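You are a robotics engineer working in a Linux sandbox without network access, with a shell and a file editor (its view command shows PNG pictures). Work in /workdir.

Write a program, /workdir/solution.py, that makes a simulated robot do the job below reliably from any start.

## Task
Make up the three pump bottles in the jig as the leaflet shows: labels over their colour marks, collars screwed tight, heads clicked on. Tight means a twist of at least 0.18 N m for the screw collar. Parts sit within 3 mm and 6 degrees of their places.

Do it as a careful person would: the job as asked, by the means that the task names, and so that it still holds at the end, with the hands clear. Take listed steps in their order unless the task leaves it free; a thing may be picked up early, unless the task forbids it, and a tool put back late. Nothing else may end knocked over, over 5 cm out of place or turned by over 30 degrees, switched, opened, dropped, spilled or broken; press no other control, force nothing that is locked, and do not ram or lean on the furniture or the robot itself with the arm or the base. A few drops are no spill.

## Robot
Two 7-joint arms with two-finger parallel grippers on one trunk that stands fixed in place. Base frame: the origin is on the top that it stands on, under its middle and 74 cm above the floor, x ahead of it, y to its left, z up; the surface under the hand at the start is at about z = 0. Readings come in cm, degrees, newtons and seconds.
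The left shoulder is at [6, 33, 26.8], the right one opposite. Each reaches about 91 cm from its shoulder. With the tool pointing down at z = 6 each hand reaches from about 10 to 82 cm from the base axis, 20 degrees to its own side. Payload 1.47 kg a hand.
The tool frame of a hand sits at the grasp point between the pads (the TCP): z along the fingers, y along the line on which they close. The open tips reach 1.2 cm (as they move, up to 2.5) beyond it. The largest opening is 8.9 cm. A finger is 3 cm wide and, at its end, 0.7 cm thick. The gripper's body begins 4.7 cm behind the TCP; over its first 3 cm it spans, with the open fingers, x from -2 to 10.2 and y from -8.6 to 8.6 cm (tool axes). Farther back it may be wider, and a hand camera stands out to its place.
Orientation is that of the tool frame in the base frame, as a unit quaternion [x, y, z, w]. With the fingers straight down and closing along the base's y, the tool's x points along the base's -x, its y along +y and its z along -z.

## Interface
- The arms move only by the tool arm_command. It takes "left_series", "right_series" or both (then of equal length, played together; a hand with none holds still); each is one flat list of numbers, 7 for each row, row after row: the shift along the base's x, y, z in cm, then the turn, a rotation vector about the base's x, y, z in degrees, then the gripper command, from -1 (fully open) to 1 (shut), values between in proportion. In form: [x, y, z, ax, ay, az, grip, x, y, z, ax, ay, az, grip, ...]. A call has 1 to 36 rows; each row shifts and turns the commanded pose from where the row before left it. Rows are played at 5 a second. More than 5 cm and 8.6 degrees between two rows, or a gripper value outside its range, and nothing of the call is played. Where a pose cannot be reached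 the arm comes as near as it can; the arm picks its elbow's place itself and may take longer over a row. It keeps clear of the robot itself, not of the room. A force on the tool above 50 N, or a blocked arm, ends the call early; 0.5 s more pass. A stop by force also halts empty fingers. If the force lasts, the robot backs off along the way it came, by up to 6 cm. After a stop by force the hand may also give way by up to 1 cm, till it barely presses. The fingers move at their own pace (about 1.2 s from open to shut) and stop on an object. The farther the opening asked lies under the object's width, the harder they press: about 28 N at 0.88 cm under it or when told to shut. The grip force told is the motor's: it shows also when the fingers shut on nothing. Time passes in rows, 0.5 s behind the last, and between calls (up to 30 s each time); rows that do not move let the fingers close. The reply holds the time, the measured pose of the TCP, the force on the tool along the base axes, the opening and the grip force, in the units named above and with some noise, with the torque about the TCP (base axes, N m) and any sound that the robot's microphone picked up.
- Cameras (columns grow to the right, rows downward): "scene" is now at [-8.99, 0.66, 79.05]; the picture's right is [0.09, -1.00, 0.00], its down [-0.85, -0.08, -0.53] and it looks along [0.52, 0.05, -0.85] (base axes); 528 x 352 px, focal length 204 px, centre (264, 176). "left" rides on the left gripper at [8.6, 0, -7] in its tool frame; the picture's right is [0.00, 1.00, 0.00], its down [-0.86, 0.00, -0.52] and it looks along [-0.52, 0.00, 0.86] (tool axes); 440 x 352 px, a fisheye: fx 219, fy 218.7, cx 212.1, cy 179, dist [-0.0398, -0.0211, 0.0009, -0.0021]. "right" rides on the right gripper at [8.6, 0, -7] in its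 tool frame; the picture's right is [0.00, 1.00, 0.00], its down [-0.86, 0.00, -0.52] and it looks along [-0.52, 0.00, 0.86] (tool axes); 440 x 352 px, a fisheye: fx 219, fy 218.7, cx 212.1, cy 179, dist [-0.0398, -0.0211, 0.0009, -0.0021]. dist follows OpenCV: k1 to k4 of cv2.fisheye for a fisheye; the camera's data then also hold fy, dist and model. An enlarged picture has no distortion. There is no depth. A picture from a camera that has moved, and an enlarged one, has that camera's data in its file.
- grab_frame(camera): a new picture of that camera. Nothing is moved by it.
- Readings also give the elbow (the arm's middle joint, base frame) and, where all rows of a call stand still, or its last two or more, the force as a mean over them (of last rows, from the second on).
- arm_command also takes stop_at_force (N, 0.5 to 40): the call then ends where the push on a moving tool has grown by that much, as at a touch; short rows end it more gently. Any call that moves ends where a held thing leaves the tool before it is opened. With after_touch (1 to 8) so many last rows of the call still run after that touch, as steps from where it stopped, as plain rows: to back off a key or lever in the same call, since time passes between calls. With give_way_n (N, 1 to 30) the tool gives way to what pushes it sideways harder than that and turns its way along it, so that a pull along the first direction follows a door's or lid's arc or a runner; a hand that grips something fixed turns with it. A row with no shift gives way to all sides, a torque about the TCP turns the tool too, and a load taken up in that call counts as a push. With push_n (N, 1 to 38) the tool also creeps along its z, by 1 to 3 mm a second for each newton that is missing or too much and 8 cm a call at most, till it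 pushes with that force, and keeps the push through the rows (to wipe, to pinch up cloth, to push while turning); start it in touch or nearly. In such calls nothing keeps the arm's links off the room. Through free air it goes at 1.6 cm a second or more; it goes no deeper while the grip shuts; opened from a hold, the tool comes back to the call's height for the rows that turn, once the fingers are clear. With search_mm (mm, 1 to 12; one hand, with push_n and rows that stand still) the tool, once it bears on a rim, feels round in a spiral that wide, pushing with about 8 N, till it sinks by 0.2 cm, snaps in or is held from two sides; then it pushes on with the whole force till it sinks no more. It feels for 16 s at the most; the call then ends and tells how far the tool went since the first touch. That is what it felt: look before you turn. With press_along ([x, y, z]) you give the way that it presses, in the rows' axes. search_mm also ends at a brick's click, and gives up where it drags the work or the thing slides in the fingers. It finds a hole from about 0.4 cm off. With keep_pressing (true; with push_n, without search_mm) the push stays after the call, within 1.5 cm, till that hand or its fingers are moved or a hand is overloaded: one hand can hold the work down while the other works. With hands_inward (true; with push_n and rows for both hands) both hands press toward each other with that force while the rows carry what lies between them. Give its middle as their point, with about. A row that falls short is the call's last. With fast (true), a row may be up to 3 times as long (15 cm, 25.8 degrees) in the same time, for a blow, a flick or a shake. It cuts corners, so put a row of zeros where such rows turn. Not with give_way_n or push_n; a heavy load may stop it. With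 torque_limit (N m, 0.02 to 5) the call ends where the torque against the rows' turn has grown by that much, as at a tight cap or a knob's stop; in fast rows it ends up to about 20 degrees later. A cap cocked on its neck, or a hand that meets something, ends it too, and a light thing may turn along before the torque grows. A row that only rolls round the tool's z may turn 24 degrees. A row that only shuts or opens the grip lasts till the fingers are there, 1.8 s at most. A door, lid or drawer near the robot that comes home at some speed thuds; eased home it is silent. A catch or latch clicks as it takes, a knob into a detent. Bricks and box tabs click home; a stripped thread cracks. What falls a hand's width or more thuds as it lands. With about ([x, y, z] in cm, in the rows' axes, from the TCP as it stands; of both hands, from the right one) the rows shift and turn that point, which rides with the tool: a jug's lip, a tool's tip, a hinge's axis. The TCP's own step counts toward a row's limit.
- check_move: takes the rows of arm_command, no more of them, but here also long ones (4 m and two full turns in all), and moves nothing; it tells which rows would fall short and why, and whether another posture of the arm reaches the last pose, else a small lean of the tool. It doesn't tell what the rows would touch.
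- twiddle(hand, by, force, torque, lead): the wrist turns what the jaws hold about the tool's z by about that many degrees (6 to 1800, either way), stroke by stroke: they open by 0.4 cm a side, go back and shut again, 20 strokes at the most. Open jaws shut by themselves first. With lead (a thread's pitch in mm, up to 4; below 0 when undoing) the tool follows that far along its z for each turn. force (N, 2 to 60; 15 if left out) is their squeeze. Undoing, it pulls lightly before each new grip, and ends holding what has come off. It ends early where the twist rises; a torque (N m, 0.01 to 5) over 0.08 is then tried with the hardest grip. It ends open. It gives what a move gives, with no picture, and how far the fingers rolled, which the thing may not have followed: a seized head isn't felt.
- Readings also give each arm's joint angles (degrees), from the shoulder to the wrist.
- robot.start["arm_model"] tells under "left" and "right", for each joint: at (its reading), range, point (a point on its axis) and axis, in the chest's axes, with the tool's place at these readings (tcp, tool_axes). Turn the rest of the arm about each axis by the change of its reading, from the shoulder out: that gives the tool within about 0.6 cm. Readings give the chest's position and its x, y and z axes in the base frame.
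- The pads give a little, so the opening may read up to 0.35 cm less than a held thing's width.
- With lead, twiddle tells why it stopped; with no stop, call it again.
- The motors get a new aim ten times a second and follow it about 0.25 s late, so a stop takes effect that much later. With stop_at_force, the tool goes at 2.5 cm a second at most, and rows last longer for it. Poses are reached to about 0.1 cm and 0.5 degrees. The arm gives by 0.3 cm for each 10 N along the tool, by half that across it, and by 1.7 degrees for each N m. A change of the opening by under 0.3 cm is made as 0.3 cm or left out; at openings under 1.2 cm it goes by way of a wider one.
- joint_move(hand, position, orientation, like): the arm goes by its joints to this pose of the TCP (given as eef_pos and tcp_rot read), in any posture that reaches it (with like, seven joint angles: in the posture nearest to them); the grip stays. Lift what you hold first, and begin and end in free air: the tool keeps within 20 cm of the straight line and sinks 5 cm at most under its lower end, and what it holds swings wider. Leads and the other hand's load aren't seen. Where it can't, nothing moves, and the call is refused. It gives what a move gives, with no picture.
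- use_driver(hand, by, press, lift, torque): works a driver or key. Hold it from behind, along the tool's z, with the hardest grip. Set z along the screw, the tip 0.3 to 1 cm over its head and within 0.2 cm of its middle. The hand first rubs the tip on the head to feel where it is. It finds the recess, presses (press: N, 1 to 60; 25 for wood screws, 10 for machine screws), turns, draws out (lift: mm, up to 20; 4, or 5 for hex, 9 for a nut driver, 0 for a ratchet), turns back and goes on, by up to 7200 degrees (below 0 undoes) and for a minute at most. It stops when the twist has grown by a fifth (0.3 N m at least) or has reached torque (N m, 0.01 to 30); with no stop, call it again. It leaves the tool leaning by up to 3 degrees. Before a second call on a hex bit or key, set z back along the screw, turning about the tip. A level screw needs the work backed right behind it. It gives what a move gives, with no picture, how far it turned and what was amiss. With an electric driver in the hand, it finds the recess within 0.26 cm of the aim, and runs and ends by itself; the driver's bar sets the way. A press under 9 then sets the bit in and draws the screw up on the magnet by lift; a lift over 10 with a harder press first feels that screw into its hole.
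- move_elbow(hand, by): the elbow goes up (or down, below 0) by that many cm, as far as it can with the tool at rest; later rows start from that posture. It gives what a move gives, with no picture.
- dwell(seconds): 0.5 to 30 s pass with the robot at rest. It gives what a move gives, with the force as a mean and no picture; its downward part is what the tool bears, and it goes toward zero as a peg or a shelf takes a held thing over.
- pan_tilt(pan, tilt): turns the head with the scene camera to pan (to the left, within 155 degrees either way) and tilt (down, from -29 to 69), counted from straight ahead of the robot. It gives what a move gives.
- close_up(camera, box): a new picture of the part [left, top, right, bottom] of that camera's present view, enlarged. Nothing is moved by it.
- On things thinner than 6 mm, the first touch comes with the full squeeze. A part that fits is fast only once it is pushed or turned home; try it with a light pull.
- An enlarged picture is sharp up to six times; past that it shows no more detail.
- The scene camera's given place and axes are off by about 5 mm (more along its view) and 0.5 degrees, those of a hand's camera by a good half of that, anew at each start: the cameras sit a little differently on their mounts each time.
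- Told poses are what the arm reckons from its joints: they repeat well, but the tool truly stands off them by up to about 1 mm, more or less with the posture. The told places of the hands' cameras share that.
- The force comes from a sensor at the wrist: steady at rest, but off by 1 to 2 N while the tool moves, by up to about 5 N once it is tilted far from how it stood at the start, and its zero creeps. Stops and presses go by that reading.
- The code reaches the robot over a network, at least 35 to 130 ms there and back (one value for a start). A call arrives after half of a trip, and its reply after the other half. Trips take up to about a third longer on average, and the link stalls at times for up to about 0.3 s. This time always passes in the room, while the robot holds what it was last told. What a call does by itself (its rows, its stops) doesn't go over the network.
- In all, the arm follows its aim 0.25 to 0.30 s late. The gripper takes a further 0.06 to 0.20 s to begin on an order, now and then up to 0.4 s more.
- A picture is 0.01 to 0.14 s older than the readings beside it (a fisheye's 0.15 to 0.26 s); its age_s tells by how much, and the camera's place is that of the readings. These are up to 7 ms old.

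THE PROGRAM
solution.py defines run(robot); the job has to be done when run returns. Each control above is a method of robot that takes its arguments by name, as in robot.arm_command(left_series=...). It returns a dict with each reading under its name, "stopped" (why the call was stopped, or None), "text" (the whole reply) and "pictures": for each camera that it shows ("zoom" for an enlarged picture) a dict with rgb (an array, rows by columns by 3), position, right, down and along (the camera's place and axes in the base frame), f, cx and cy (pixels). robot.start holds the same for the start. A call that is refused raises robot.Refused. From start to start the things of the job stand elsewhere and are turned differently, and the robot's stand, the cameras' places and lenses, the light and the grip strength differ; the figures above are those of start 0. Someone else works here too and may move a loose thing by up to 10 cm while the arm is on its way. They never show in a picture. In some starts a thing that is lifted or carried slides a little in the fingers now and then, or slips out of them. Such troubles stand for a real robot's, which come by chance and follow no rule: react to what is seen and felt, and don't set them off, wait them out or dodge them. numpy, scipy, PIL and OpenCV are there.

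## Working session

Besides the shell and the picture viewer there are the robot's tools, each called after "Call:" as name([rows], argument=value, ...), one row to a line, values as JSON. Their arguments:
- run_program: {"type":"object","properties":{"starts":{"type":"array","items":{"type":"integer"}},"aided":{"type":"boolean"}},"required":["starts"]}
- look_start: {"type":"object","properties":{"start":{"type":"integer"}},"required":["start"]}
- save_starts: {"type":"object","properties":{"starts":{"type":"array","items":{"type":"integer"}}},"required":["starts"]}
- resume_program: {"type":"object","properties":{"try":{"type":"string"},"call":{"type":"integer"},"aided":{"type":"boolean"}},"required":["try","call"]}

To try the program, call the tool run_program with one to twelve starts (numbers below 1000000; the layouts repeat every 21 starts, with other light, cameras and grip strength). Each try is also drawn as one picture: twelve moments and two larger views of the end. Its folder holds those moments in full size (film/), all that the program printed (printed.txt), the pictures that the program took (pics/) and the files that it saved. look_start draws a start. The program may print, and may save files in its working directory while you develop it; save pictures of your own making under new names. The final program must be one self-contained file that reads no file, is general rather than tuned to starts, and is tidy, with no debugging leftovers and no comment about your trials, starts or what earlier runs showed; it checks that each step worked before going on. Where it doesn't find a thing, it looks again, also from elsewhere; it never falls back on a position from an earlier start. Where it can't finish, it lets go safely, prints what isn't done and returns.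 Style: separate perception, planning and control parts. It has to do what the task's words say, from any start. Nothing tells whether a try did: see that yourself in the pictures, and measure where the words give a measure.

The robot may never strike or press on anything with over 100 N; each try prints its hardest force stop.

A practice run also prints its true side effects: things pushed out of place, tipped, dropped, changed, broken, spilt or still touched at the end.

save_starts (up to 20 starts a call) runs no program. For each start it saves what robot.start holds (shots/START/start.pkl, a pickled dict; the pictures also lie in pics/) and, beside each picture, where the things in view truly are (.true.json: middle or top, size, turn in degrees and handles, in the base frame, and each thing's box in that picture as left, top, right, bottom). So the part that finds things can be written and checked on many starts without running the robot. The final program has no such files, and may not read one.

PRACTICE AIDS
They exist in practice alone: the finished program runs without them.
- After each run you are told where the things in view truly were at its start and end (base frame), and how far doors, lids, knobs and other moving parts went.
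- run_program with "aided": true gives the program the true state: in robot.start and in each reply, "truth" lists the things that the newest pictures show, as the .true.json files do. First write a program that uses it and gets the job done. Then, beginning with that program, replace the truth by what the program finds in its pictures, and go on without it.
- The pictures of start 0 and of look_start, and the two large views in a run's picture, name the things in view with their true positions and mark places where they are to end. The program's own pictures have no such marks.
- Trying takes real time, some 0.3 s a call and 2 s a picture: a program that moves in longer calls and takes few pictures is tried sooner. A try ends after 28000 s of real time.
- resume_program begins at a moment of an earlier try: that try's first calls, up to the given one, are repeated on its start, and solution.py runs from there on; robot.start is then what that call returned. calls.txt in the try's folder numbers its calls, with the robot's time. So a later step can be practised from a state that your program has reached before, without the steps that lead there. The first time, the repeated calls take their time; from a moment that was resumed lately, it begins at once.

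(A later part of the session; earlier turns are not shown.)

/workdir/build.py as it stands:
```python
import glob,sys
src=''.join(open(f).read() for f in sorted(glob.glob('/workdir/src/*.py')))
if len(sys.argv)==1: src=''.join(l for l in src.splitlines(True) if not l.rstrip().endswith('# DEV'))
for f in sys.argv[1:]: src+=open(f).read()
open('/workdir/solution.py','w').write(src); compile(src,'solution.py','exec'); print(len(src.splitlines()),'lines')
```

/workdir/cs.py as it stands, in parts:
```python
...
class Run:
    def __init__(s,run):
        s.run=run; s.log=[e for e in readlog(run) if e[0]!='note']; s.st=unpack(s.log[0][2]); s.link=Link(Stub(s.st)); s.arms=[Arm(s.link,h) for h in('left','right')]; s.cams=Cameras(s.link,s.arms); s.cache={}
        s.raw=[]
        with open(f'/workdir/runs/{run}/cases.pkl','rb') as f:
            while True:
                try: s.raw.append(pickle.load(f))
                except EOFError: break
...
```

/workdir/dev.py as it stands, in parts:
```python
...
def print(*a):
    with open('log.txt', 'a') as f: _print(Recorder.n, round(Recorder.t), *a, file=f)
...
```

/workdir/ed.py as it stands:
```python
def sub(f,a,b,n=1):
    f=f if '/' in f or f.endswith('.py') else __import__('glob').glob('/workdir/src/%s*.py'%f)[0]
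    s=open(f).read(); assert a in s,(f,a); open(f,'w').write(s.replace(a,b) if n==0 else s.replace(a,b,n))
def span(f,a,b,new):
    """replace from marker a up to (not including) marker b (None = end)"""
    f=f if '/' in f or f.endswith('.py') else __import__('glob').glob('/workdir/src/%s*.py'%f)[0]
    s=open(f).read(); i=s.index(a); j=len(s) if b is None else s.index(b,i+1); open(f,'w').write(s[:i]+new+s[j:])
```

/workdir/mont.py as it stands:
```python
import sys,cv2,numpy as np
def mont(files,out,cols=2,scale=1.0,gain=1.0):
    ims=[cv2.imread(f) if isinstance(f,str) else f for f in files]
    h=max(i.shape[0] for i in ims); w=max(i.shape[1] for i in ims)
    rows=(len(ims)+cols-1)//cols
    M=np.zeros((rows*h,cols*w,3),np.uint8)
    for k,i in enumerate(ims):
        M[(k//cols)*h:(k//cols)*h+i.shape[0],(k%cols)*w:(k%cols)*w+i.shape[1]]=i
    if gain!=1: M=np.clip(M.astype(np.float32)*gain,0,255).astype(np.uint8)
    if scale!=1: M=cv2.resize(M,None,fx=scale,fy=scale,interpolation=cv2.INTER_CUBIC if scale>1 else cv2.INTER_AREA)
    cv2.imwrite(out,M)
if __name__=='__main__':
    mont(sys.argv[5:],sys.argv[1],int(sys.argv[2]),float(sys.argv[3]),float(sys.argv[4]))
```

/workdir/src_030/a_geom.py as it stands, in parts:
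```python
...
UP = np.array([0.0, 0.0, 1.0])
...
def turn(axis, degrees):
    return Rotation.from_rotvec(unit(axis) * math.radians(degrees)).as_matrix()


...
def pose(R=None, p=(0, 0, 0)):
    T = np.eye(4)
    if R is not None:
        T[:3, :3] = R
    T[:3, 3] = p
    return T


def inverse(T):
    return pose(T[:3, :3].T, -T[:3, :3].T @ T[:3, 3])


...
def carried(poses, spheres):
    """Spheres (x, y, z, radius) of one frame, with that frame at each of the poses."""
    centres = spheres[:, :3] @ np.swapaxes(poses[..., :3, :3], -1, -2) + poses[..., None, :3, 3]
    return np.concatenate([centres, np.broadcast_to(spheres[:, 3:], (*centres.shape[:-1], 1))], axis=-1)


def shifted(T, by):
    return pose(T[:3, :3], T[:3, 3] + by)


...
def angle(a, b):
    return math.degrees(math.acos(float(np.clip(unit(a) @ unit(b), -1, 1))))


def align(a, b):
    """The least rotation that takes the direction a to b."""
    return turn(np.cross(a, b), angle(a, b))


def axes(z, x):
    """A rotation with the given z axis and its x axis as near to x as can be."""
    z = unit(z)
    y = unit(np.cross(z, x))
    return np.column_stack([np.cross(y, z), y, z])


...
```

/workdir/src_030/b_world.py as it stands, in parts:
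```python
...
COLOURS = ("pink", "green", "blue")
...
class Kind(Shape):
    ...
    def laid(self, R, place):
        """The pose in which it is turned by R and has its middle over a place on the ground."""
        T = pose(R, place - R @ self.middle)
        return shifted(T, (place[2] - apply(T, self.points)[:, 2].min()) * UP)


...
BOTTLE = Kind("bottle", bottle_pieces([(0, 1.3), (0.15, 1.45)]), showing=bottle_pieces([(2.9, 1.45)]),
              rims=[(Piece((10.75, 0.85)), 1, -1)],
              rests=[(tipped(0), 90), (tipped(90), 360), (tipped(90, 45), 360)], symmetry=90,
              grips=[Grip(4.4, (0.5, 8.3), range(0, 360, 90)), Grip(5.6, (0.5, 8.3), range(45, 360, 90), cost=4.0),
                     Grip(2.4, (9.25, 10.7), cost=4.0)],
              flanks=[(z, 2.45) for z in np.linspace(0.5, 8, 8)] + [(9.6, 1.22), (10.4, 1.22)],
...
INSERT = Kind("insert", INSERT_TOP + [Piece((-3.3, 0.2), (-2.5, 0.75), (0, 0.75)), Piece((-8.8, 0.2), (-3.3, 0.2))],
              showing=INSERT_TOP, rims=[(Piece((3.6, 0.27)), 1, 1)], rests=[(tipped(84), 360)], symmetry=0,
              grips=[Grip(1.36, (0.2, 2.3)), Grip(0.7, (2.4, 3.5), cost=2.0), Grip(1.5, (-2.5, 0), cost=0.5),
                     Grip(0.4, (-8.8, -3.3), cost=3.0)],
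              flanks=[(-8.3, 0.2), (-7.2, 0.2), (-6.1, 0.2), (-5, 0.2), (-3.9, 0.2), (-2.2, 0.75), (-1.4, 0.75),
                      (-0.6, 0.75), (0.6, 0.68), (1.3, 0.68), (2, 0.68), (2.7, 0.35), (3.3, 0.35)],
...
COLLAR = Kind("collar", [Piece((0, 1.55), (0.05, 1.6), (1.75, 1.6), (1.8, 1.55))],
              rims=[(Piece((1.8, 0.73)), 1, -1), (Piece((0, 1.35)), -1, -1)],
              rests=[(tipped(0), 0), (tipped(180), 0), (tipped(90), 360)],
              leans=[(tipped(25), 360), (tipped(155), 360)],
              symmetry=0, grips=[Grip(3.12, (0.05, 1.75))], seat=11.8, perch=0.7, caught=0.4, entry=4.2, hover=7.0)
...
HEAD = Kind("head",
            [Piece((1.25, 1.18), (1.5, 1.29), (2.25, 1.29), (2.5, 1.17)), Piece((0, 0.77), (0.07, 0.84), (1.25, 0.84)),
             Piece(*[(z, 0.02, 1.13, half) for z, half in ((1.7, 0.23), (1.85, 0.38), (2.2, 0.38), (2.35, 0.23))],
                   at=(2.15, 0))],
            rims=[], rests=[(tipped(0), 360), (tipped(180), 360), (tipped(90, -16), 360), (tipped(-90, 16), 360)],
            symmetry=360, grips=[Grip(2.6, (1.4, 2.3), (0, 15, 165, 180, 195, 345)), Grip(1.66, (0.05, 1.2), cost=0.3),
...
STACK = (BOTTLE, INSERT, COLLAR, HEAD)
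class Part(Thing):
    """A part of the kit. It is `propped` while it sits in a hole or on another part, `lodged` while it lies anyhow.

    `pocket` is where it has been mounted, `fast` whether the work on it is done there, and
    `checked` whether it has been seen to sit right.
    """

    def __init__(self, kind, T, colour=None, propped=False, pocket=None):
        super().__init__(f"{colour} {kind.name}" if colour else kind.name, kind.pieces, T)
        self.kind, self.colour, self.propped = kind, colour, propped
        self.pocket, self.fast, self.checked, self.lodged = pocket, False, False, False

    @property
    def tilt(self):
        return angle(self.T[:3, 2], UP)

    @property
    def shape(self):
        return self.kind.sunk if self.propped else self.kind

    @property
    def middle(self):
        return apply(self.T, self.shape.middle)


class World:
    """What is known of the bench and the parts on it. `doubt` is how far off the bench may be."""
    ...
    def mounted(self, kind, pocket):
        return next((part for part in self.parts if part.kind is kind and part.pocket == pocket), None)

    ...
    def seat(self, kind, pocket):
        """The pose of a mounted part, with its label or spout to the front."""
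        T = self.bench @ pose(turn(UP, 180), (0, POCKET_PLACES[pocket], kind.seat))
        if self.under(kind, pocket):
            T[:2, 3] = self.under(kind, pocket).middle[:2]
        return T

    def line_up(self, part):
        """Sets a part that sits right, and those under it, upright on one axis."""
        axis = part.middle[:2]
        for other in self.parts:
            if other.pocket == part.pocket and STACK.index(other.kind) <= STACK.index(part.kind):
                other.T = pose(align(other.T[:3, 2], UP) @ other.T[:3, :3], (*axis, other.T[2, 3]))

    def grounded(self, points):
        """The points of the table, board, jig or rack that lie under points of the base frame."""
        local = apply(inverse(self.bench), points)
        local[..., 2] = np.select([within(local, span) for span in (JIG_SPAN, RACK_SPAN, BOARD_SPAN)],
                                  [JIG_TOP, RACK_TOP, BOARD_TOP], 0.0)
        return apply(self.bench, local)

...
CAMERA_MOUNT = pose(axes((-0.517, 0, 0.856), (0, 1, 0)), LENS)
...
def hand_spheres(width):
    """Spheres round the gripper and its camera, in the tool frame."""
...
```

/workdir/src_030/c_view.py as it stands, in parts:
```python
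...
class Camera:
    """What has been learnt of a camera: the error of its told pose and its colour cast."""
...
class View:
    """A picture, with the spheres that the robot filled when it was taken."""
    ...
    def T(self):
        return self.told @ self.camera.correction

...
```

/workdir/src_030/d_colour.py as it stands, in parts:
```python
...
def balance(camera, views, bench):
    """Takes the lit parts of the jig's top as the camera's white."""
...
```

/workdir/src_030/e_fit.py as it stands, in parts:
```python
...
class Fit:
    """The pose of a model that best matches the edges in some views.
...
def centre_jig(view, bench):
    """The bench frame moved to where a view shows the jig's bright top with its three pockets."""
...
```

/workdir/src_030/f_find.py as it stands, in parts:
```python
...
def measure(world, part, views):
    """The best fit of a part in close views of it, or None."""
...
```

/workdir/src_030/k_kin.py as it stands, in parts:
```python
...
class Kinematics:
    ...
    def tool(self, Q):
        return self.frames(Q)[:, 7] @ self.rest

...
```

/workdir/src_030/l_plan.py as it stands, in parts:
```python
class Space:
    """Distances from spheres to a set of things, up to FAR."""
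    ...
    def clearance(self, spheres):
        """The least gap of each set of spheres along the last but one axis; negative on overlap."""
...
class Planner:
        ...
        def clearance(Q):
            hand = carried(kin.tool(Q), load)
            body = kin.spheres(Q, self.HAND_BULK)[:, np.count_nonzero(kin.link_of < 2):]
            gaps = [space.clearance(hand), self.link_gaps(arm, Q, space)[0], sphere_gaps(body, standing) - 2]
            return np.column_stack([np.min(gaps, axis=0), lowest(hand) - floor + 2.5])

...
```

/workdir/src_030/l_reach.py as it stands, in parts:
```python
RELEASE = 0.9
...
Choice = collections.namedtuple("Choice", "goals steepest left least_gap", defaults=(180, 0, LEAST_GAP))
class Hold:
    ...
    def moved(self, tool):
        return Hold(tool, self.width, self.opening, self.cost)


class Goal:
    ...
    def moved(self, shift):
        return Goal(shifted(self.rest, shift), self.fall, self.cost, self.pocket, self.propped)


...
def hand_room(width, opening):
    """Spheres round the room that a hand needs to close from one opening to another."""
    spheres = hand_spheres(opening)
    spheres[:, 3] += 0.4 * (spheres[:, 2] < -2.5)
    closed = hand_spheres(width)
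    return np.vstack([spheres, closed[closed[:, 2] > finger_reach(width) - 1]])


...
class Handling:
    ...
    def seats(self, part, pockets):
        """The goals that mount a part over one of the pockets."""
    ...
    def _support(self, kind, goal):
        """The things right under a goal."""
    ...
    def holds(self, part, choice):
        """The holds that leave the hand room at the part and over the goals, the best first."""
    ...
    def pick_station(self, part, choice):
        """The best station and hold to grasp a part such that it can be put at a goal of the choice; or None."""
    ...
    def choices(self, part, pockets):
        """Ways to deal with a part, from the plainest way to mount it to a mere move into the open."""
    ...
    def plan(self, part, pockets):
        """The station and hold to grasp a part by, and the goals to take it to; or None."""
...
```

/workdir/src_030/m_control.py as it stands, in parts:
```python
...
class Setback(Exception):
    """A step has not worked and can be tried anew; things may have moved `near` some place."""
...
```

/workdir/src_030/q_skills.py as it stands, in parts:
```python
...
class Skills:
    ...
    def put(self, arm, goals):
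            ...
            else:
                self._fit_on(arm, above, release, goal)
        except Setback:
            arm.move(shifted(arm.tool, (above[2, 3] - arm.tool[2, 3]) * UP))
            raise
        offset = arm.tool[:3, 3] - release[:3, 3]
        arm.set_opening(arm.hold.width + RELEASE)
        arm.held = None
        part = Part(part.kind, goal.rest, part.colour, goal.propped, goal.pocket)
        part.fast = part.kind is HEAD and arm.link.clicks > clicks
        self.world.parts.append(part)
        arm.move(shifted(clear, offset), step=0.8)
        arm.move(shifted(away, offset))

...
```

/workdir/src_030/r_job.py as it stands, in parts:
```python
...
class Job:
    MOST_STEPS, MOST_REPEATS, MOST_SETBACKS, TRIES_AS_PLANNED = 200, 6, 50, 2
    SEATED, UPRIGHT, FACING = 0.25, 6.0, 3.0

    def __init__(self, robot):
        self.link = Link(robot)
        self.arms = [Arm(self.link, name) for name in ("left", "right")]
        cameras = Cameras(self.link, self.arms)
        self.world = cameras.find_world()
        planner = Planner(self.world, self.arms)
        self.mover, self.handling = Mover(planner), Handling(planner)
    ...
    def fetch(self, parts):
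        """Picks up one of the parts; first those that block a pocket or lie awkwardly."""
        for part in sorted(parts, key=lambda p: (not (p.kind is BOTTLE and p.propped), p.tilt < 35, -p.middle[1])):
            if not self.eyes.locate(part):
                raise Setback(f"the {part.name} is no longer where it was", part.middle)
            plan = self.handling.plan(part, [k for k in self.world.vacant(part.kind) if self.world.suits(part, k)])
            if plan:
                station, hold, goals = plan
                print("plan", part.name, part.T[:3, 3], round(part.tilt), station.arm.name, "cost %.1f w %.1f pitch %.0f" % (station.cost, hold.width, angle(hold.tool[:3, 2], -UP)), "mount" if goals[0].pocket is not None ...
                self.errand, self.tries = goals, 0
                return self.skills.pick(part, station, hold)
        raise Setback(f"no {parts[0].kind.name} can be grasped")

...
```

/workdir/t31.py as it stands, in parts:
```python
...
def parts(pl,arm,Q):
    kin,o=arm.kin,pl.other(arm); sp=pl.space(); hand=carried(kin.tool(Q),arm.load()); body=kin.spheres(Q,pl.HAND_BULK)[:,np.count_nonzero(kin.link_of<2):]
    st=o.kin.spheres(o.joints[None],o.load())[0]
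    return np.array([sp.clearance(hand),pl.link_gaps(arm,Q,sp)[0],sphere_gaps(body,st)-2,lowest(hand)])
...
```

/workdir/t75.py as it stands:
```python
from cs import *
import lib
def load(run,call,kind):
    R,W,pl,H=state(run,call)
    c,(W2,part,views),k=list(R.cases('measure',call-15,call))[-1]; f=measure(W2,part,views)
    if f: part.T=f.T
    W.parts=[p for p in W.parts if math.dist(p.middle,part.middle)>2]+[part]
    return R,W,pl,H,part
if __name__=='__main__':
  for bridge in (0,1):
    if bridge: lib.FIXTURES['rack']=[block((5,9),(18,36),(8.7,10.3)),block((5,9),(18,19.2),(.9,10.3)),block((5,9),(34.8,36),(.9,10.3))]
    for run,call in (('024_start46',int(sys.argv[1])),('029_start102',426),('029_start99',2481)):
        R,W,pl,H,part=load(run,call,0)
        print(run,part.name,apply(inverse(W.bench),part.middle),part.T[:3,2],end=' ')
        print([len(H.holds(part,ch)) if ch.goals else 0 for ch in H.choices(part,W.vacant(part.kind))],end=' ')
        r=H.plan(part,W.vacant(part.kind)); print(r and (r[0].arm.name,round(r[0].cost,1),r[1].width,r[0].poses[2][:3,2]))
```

```bash
cd /workdir && cat > t86.py <<'EOF'
from cs import *
from t75 import load
R,W,pl,H,part=load('029_start81',943,0)
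print(W.bench[:3,3],part.T[:3,3],part.tilt)
for p in W.parts: print(p.name,p.pocket,p.T[:3,3],round(p.tilt,1))
def trial(tag):
    ch=Choice(H.seats(part,[0,1,2]),110); hs=H.holds(part,ch); r=H.pick_station(part,ch)
    print(tag,len(hs),sorted({(round(angle(h.tool[:3,2],-UP)),h.width) for h in hs}),r and round(r[0].cost,1))
trial('as is')
for kind in (INSERT,COLLAR):
  for dz in (0.05,0.1,0.15,0.25):
    ps=[p for p in W.parts if p.kind is kind]
    for p in ps: p.T[2,3]+=dz
    trial(f'{kind.name} +{dz}')
    for p in ps: p.T[2,3]-=dz
for dz in (-.05,-.1,-.15,.1):
    part.T[2,3]+=dz; trial(f'head {dz}'); part.T[2,3]-=dz
EOF
python3 t86.py; grep -hE "inspect insert" runs/02[4-9]_*/log.txt | sed -E 's/.*\[ *[-0-9.e]+ +[-0-9.e]+ +([-0-9.e]+) *\].*/\1/' | sort -n | awk '{a[NR]=$1} END{print NR, a[1],a[int(NR*.05)],a[int(NR*.5)],a[int(NR*.9)],a[int(NR*.97)],a[NR]}'
```

```text
[38.97  4.44 -0.01] [32.81 29.36  2.18] 90.02030990464249
head None [49.36 -9.87  0.88] 0.0
green bottle 1 [38.98  4.48  2.33] 0.0
pink bottle 0 [38.98 13.03  2.33] 0.0
blue bottle 2 [38.96 -3.96  2.33] 0.0
insert 0 [38.98 13.03 13.13] 0.0
insert 1 [38.98  4.48 13.09] 0.0
insert 2 [38.96 -3.96 13.09] 0.0
collar 1 [38.98  4.48 11.8 ] 0.0
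collar 2 [38.96 -3.96 11.81] 0.0
head None [ 29.76 -19.75   0.87] 0.0
collar 0 [38.98 13.03 11.81] 0.0
head None [32.81 29.36  2.18] 90.0
as is 16 [(65, 1.66), (77, 1.66), (90, 1.66)] 8.0
insert +0.05 16 [(65, 1.66), (77, 1.66), (90, 1.66)] 8.0
insert +0.1 16 [(65, 1.66), (77, 1.66), (90, 1.66)] 8.0
insert +0.15 16 [(65, 1.66), (77, 1.66), (90, 1.66)] 8.0
insert +0.25 16 [(65, 1.66), (77, 1.66), (90, 1.66)] 8.0
collar +0.05 0 [] None
collar +0.1 0 [] None
collar +0.15 0 [] None
collar +0.25 0 [] None
head -0.05 14 [(65, 1.66), (77, 1.66), (90, 1.66)] 8.0
head -0.1 14 [(65, 1.66), (77, 1.66), (90, 1.66)] 8.0
head -0.15 12 [(65, 1.66), (77, 1.66), (90, 1.66)] 8.0
head 0.1 18 [(65, 1.66), (77, 1.66), (90, 1.66)] 8.0
178 -0.14 -0.06 0. 0.06 0.1 0.47
```

```bash
cd /workdir && echo "inspect collar z error, logged runs:"; grep -hE "inspect collar" runs/02[4-9]_*/log.txt | sed -E 's/.*\[ *[-0-9.e]+ +[-0-9.e]+ +([-0-9.e]+) *\].*/\1/' | sort -g | awk '{a[NR]=$1; if($1>0.035)k++} END{print NR, a[1],a[int(NR*.05)],a[int(NR*.5)],a[int(NR*.9)],a[int(NR*.97)],a[NR], "share>0.035:",k/NR}'
cat > t87.py <<'EOF'
# replay calibration and the collar inspection from the saved pictures of start 123
from lib import *
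d='runs/031_start123/pics/'
fs=sorted(glob.glob(d+'*.json'),key=lambda f:int(f.split('/')[-1].split('_')[0]))
print([f.split('/')[-1][:-5] for f in fs[:22]])
def view(cam,f,width=8.88):
    j=json.load(open(f)); T=pose(axes(j['along'],j['right']),j['position']); j['rgb']=cv2.imread(f[:-4]+'png')[...,::-1]
    return View(cam,j,T,carried(T@inverse(CAMERA_MOUNT),hand_spheres(width)))
z=[f for f in fs if 'zoom' in f]
bench=pose(None,(39,4.5,0)); cams={}
for name,some in (('left',z[:4]),('right',z[4:8])):
    cam=cams[name]=Camera(name); vs=[view(cam,f) for f in some]
    fit=Fit(JigTop,centre_jig(vs[0],bench),vs,None,(2,2,.05,.05,.05,3),(1,.6,.3,.2,.15),cameras=[cam]); bench=fit.T; balance(cam,vs,bench); print(name,fit.score,bench[:3,3])
W=World(bench,bench@pose(turn((0,1,0),27),(15.5,0,0)))
for kind in STACK[:3]:
    for k in range(3): W.parts.append(Part(kind,W.seat(kind,k),COLOURS[k] if kind is BOTTLE else None,True,k))
for a,b in itertools.product(cams,cams):
    out=[]
    for k in range(3):
        p=W.mounted(COLLAR,k); f=measure(W,p,[view(cams[a],f'{d}{678+k}_zoom.json',4.6),view(cams[b],f'{d}{687+k}_zoom.json',4.6)])
        out.append((round(f.score,2),round(float(f.T[2,3]-p.T[2,3]),3)))
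    print(a,b,out)
EOF
python3 t87.py
```

```text
inspect collar z error, logged runs:
142 -0.12 -0.06 -0. 0.05 0.07 1.52 share>0.035: 0.183099
['000_left', '000_scene', '000_right', '001_scene', '008_zoom', '009_left', '014_zoom', '015_left', '018_zoom', '019_left', '027_zoom', '028_left', '034_zoom', '035_right', '039_zoom', '040_right', '043_zoom', '044_right', '052_zoom', '053_right', '056_zoom', '062_left']
left 0.8807331132739177 [39.05  4.62  0.01]
right 0.7258649802783533 [39.05  4.53  0.  ]
left left [(0.74, 0.056), (0.88, 0.074), (0.82, 0.076)]
left right [(0.67, 0.287), (0.82, 0.216), (0.67, 0.149)]
right left [(0.55, 0.154), (0.6, 0.165), (0.6, 0.185)]
right right [(0.54, 0.295), (0.66, 0.271), (0.59, 0.207)]
```

```bash
cd /workdir && cat > t88.py <<'EOF'
# margins: which plan does a part in each way of resting get, with model errors
from cs import *
from t75 import load
R,W,pl,H,head=load('029_start81',943,0)
full=[p for p in W.parts if p.pocket is not None]
for p in full: p.T[2,3]=W.seat(p.kind,p.pocket)[2,3]
for kind in STACK:
    W.parts=[p for p in full if STACK.index(p.kind)<STACK.index(kind)]; stack=list(W.parts)
    for Rr,period in kind.rests:
        row=[]
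        for dsup,dz in ((0,0),(.04,0),(.1,0),(.2,0),(0,-.12),(0,.12)):
            part=Part(kind,shifted(kind.laid(turn(UP,40)@Rr,W.grounded(np.array([31.,29,0]))),dz*UP),'pink' if kind is BOTTLE else None)
            for p in stack: p.T[2,3]+=dsup*(STACK.index(p.kind)==STACK.index(kind)-1)
            W.parts=stack+[part]
            row.append('/'.join(str(len(H.holds(part,ch))) if ch.goals else '-' for ch in H.choices(part,[0,1,2]) if ch.left<6))
            for p in stack: p.T[2,3]-=dsup*(STACK.index(p.kind)==STACK.index(kind)-1)
        print(kind.name,round(part.tilt),row,flush=True)
W.parts=full+[head]; ch=Choice(H.seats(head,[0,1,2]),110); sup=Space(H._support(HEAD,ch.goals[0]))
print(sorted({(round(angle(h.tool[:3,2],-UP)),round(float(sup.clearance(carried(ch.goals[0].T@h.tool,hand_room(h.width,h.width+RELEASE)))),3)) for h in H.holds(head,ch)}))
EOF
timeout 560 python3 t88.py
```

```text
bottle 0 ['32/333', '32/333', '32/333', '32/333', '32/333', '32/333']
bottle 90 ['35', '35', '35', '35', '34', '36']
bottle 90 ['37', '37', '37', '37', '36', '39']
insert 84 ['0/0/40', '0/0/40', '0/0/40', '0/0/40', '0/0/38', '0/0/44']
collar 0 ['24/206/271', '24/206/271', '24/206/271', '24/206/271', '24/206/271', '24/206/274']
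collar 180 ['0/258/4', '0/258/4', '0/258/4', '0/258/4', '0/258/3', '0/258/4']
collar 90 ['0/0/1/29', '0/0/1/29', '0/0/1/29', '0/0/1/29', '0/0/0/28', '0/0/2/29']
head 0 ['6/53/71', '6/53/71', '6/53/71', '6/53/71', '6/53/71', '6/53/71']
head 180 ['0/318/6/13', '0/318/6/13', '0/318/6/13', '0/318/6/13', '0/318/6/13', '0/319/6/13']
head 90 ['0/0/0/16', '0/0/0/10', '0/0/0/0', '0/0/0/0', '0/0/0/14', '0/0/0/18']
head 90 ['0/0/0/16', '0/0/0/10', '0/0/0/0', '0/0/0/0', '0/0/0/14', '0/0/0/18']
[(65, 0.149), (77, 0.153), (90, 0.125)]
```

```bash
cd /workdir && grep -lE "plan head \[34.71 19.11" runs/*/log.txt | while read f; do echo $f; grep -E "inspect collar" $f | cut -c1-110; done
cat > fix32.py <<'EOF'
from ed import *
sub('b_','''        """Sets a part that sits right, and those under it, upright on one axis."""
        axis = part.middle[:2]
        for other in self.parts:
            if other.pocket == part.pocket and STACK.index(other.kind) <= STACK.index(part.kind):
                other.T = pose(align(other.T[:3, 2], UP) @ other.T[:3, :3], (*axis, other.T[2, 3]))
''','''        """Sets a part that sits right, and those under it, upright on one axis and at the heights of their seats."""
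        axis = part.middle[:2]
        for other in self.parts:
            if other.pocket == part.pocket and STACK.index(other.kind) <= STACK.index(part.kind):
                height = self.seat(other.kind, other.pocket)[2, 3]
                other.T = pose(align(other.T[:3, 2], UP) @ other.T[:3, :3], (*axis, height))
''')
sub('b_','''    `pocket` is where it has been mounted, `fast` whether the work on it is done there, and
    `checked` whether it has been seen to sit right.
''','''    `pocket` is where it has been mounted, `fast` whether the work on it is done there,
    `checked` whether it has been seen to sit right, and `moves` how often it has been put down.
''')
sub('b_','''    def __init__(self, kind, T, colour=None, propped=False, pocket=None):''','''    def __init__(self, kind, T, colour=None, propped=False, pocket=None, moves=0):''')
sub('b_','self.kind, self.colour, self.propped = kind, colour, propped','self.kind, self.colour, self.propped, self.moves = kind, colour, propped, moves')
sub('q_','Part(part.kind, goal.rest, part.colour, goal.propped, goal.pocket)','Part(part.kind, goal.rest, part.colour, goal.propped, goal.pocket, part.moves + 1)')
sub('r_','''    SEATED, UPRIGHT''','''    USUAL_MOVES, MOST_MOVES = 6, 15
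    SEATED, UPRIGHT''')
sub('r_','''        """Picks up one of the parts; first those that block a pocket or lie awkwardly."""
        for part in sorted(parts, key=lambda p: (not (p.kind is BOTTLE and p.propped), p.tilt < 35, -p.middle[1])):
''','''        """Picks up one of the parts: first those that block a pocket or lie awkwardly, last those often moved."""
        def rank(p):
            return not (p.kind is BOTTLE and p.propped), p.moves >= self.USUAL_MOVES, p.tilt < 35, -p.middle[1]

        for part in sorted((part for part in parts if part.moves < self.MOST_MOVES), key=rank):
''')
sub('r_','raise Setback(f"no {parts[0].kind.name} can be grasped")','raise Setback(f"no {parts[0].kind.name} can be grasped so that it can be mounted")')
EOF
python3 fix32.py && python3 build.py && python3 lint.py | head -8
cat > t89.py <<'EOF'
from cs import *
from t75 import load
R,W,pl,H,part=load('029_start81',943,0)
def show(tag):
    H.detours=0; r=H.plan(part,[0,1,2]); print(tag,r and (r[0].arm.name,round(r[0].cost,1),'mount' if r[2][0].pocket is not None else 'stage'))
cs=[p for p in W.parts if p.kind is COLLAR]
for dz in (.07,.2,-.12):
    for p in cs: p.T[2,3]=W.seat(COLLAR,p.pocket)[2,3]+dz
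    show(f'measured {dz}')
    for p in cs: W.line_up(p)
    show('   lined up')
for place,yaw in itertools.product(((32.3,29.9),(43,-19)),range(0,360,60)):
    part.T=HEAD.laid(turn(UP,yaw)@HEAD.rests[2+yaw//60%2][0],W.grounded(np.array([*place,0.]))); show(f'{place} {yaw}')
EOF
timeout 500 python3 t89.py
```

```text
runs/029_start103/log.txt
678 1144 inspect collar 2 0.82 [-0.07  0.13  0.06] 1.7 150.8
678 1144 inspect collar 0 0.64 [-0.09 -0.    0.1 ] 0.4 -153.4
678 1144 inspect collar 1 0.81 [-0.24 -0.12  0.07] 0.5 -164.1
2796 lines
used once []
attrs never read set()
undefined span top
undefined y top
undefined z top
undefined half top
long []
['print(f"Trying another viewpoint: {setback}.")', 'print(f"Setback: {setback}.")', 'print(f"The {part.name} does not sit right.")', 'print(f"Nothing is done: {reason}.")', 'print(f"Giving up: {reason}.")', 'print(f"Not done: the mounting of {\', \'.join(job.undone())}." if job.undone() else "All three bottles are made up.")']
measured 0.07 ('right', np.float64(6.6), 'stage')
   lined up ('left', np.float64(8.0), 'mount')
measured 0.2 ('right', np.float64(6.6), 'stage')
   lined up ('left', np.float64(8.0), 'mount')
measured -0.12 ('left', np.float64(7.9), 'mount')
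   lined up ('left', np.float64(8.0), 'mount')
(32.3, 29.9) 0 ('left', np.float64(8.1), 'mount')
(32.3, 29.9) 60 ('left', np.float64(8.4), 'mount')
(32.3, 29.9) 120 ('right', np.float64(7.9), 'mount')
(32.3, 29.9) 180 ('left', np.float64(7.1), 'mount')
(32.3, 29.9) 240 ('right', np.float64(8.4), 'mount')
(32.3, 29.9) 300 ('left', np.float64(7.8), 'mount')
(43, -19) 0 ('right', np.float64(7.5), 'mount')
(43, -19) 60 ('left', np.float64(6.7), 'mount')
(43, -19) 120 ('right', np.float64(7.2), 'mount')
(43, -19) 180 ('left', np.float64(7.4), 'mount')
(43, -19) 240 ('right', np.float64(7.6), 'mount')
(43, -19) 300 ('left', np.float64(6.4), 'mount')
```

```bash
cd /workdir && cp solution.py final_032.py && cp -r src src_032 && md5sum solution.py && diff final_030.py solution.py; grep -cE "DEV|open\(|truth|pickle" solution.py
```

```text
92cfa2843f7c502c45e8f3810fa70a48  solution.py
283,284c283,284
<     `pocket` is where it has been mounted, `fast` whether the work on it is done there, and
<     `checked` whether it has been seen to sit right.
---
>     `pocket` is where it has been mounted, `fast` whether the work on it is done there,
>     `checked` whether it has been seen to sit right, and `moves` how often it has been put down.
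287c287
<     def __init__(self, kind, T, colour=None, propped=False, pocket=None):
---
>     def __init__(self, kind, T, colour=None, propped=False, pocket=None, moves=0):
289c289
<         self.kind, self.colour, self.propped = kind, colour, propped
---
>         self.kind, self.colour, self.propped, self.moves = kind, colour, propped, moves
370c370
<         """Sets a part that sits right, and those under it, upright on one axis."""
---
>         """Sets a part that sits right, and those under it, upright on one axis and at the heights of their seats."""
374c374,375
<                 other.T = pose(align(other.T[:3, 2], UP) @ other.T[:3, :3], (*axis, other.T[2, 3]))
---
>                 height = self.seat(other.kind, other.pocket)[2, 3]
>                 other.T = pose(align(other.T[:3, 2], UP) @ other.T[:3, :3], (*axis, height))
2495c2496
<         part = Part(part.kind, goal.rest, part.colour, goal.propped, goal.pocket)
---
>         part = Part(part.kind, goal.rest, part.colour, goal.propped, goal.pocket, part.moves + 1)
2621a2623
>     USUAL_MOVES, MOST_MOVES = 6, 15
2706,2707c2708,2712
<         """Picks up one of the parts; first those that block a pocket or lie awkwardly."""
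<         for part in sorted(parts, key=lambda p: (not (p.kind is BOTTLE and p.propped), p.tilt < 35, -p.middle[1])):
---
>         """Picks up one of the parts: first those that block a pocket or lie awkwardly, last those often moved."""
>         def rank(p):
>             return not (p.kind is BOTTLE and p.propped), p.moves >= self.USUAL_MOVES, p.tilt < 35, -p.middle[1]
> 
>         for part in sorted((part for part in parts if part.moves < self.MOST_MOVES), key=rank):
2715c2720
<         raise Setback(f"no {parts[0].kind.name} can be grasped")
---
>         raise Setback(f"no {parts[0].kind.name} can be grasped so that it can be mounted")
0
```

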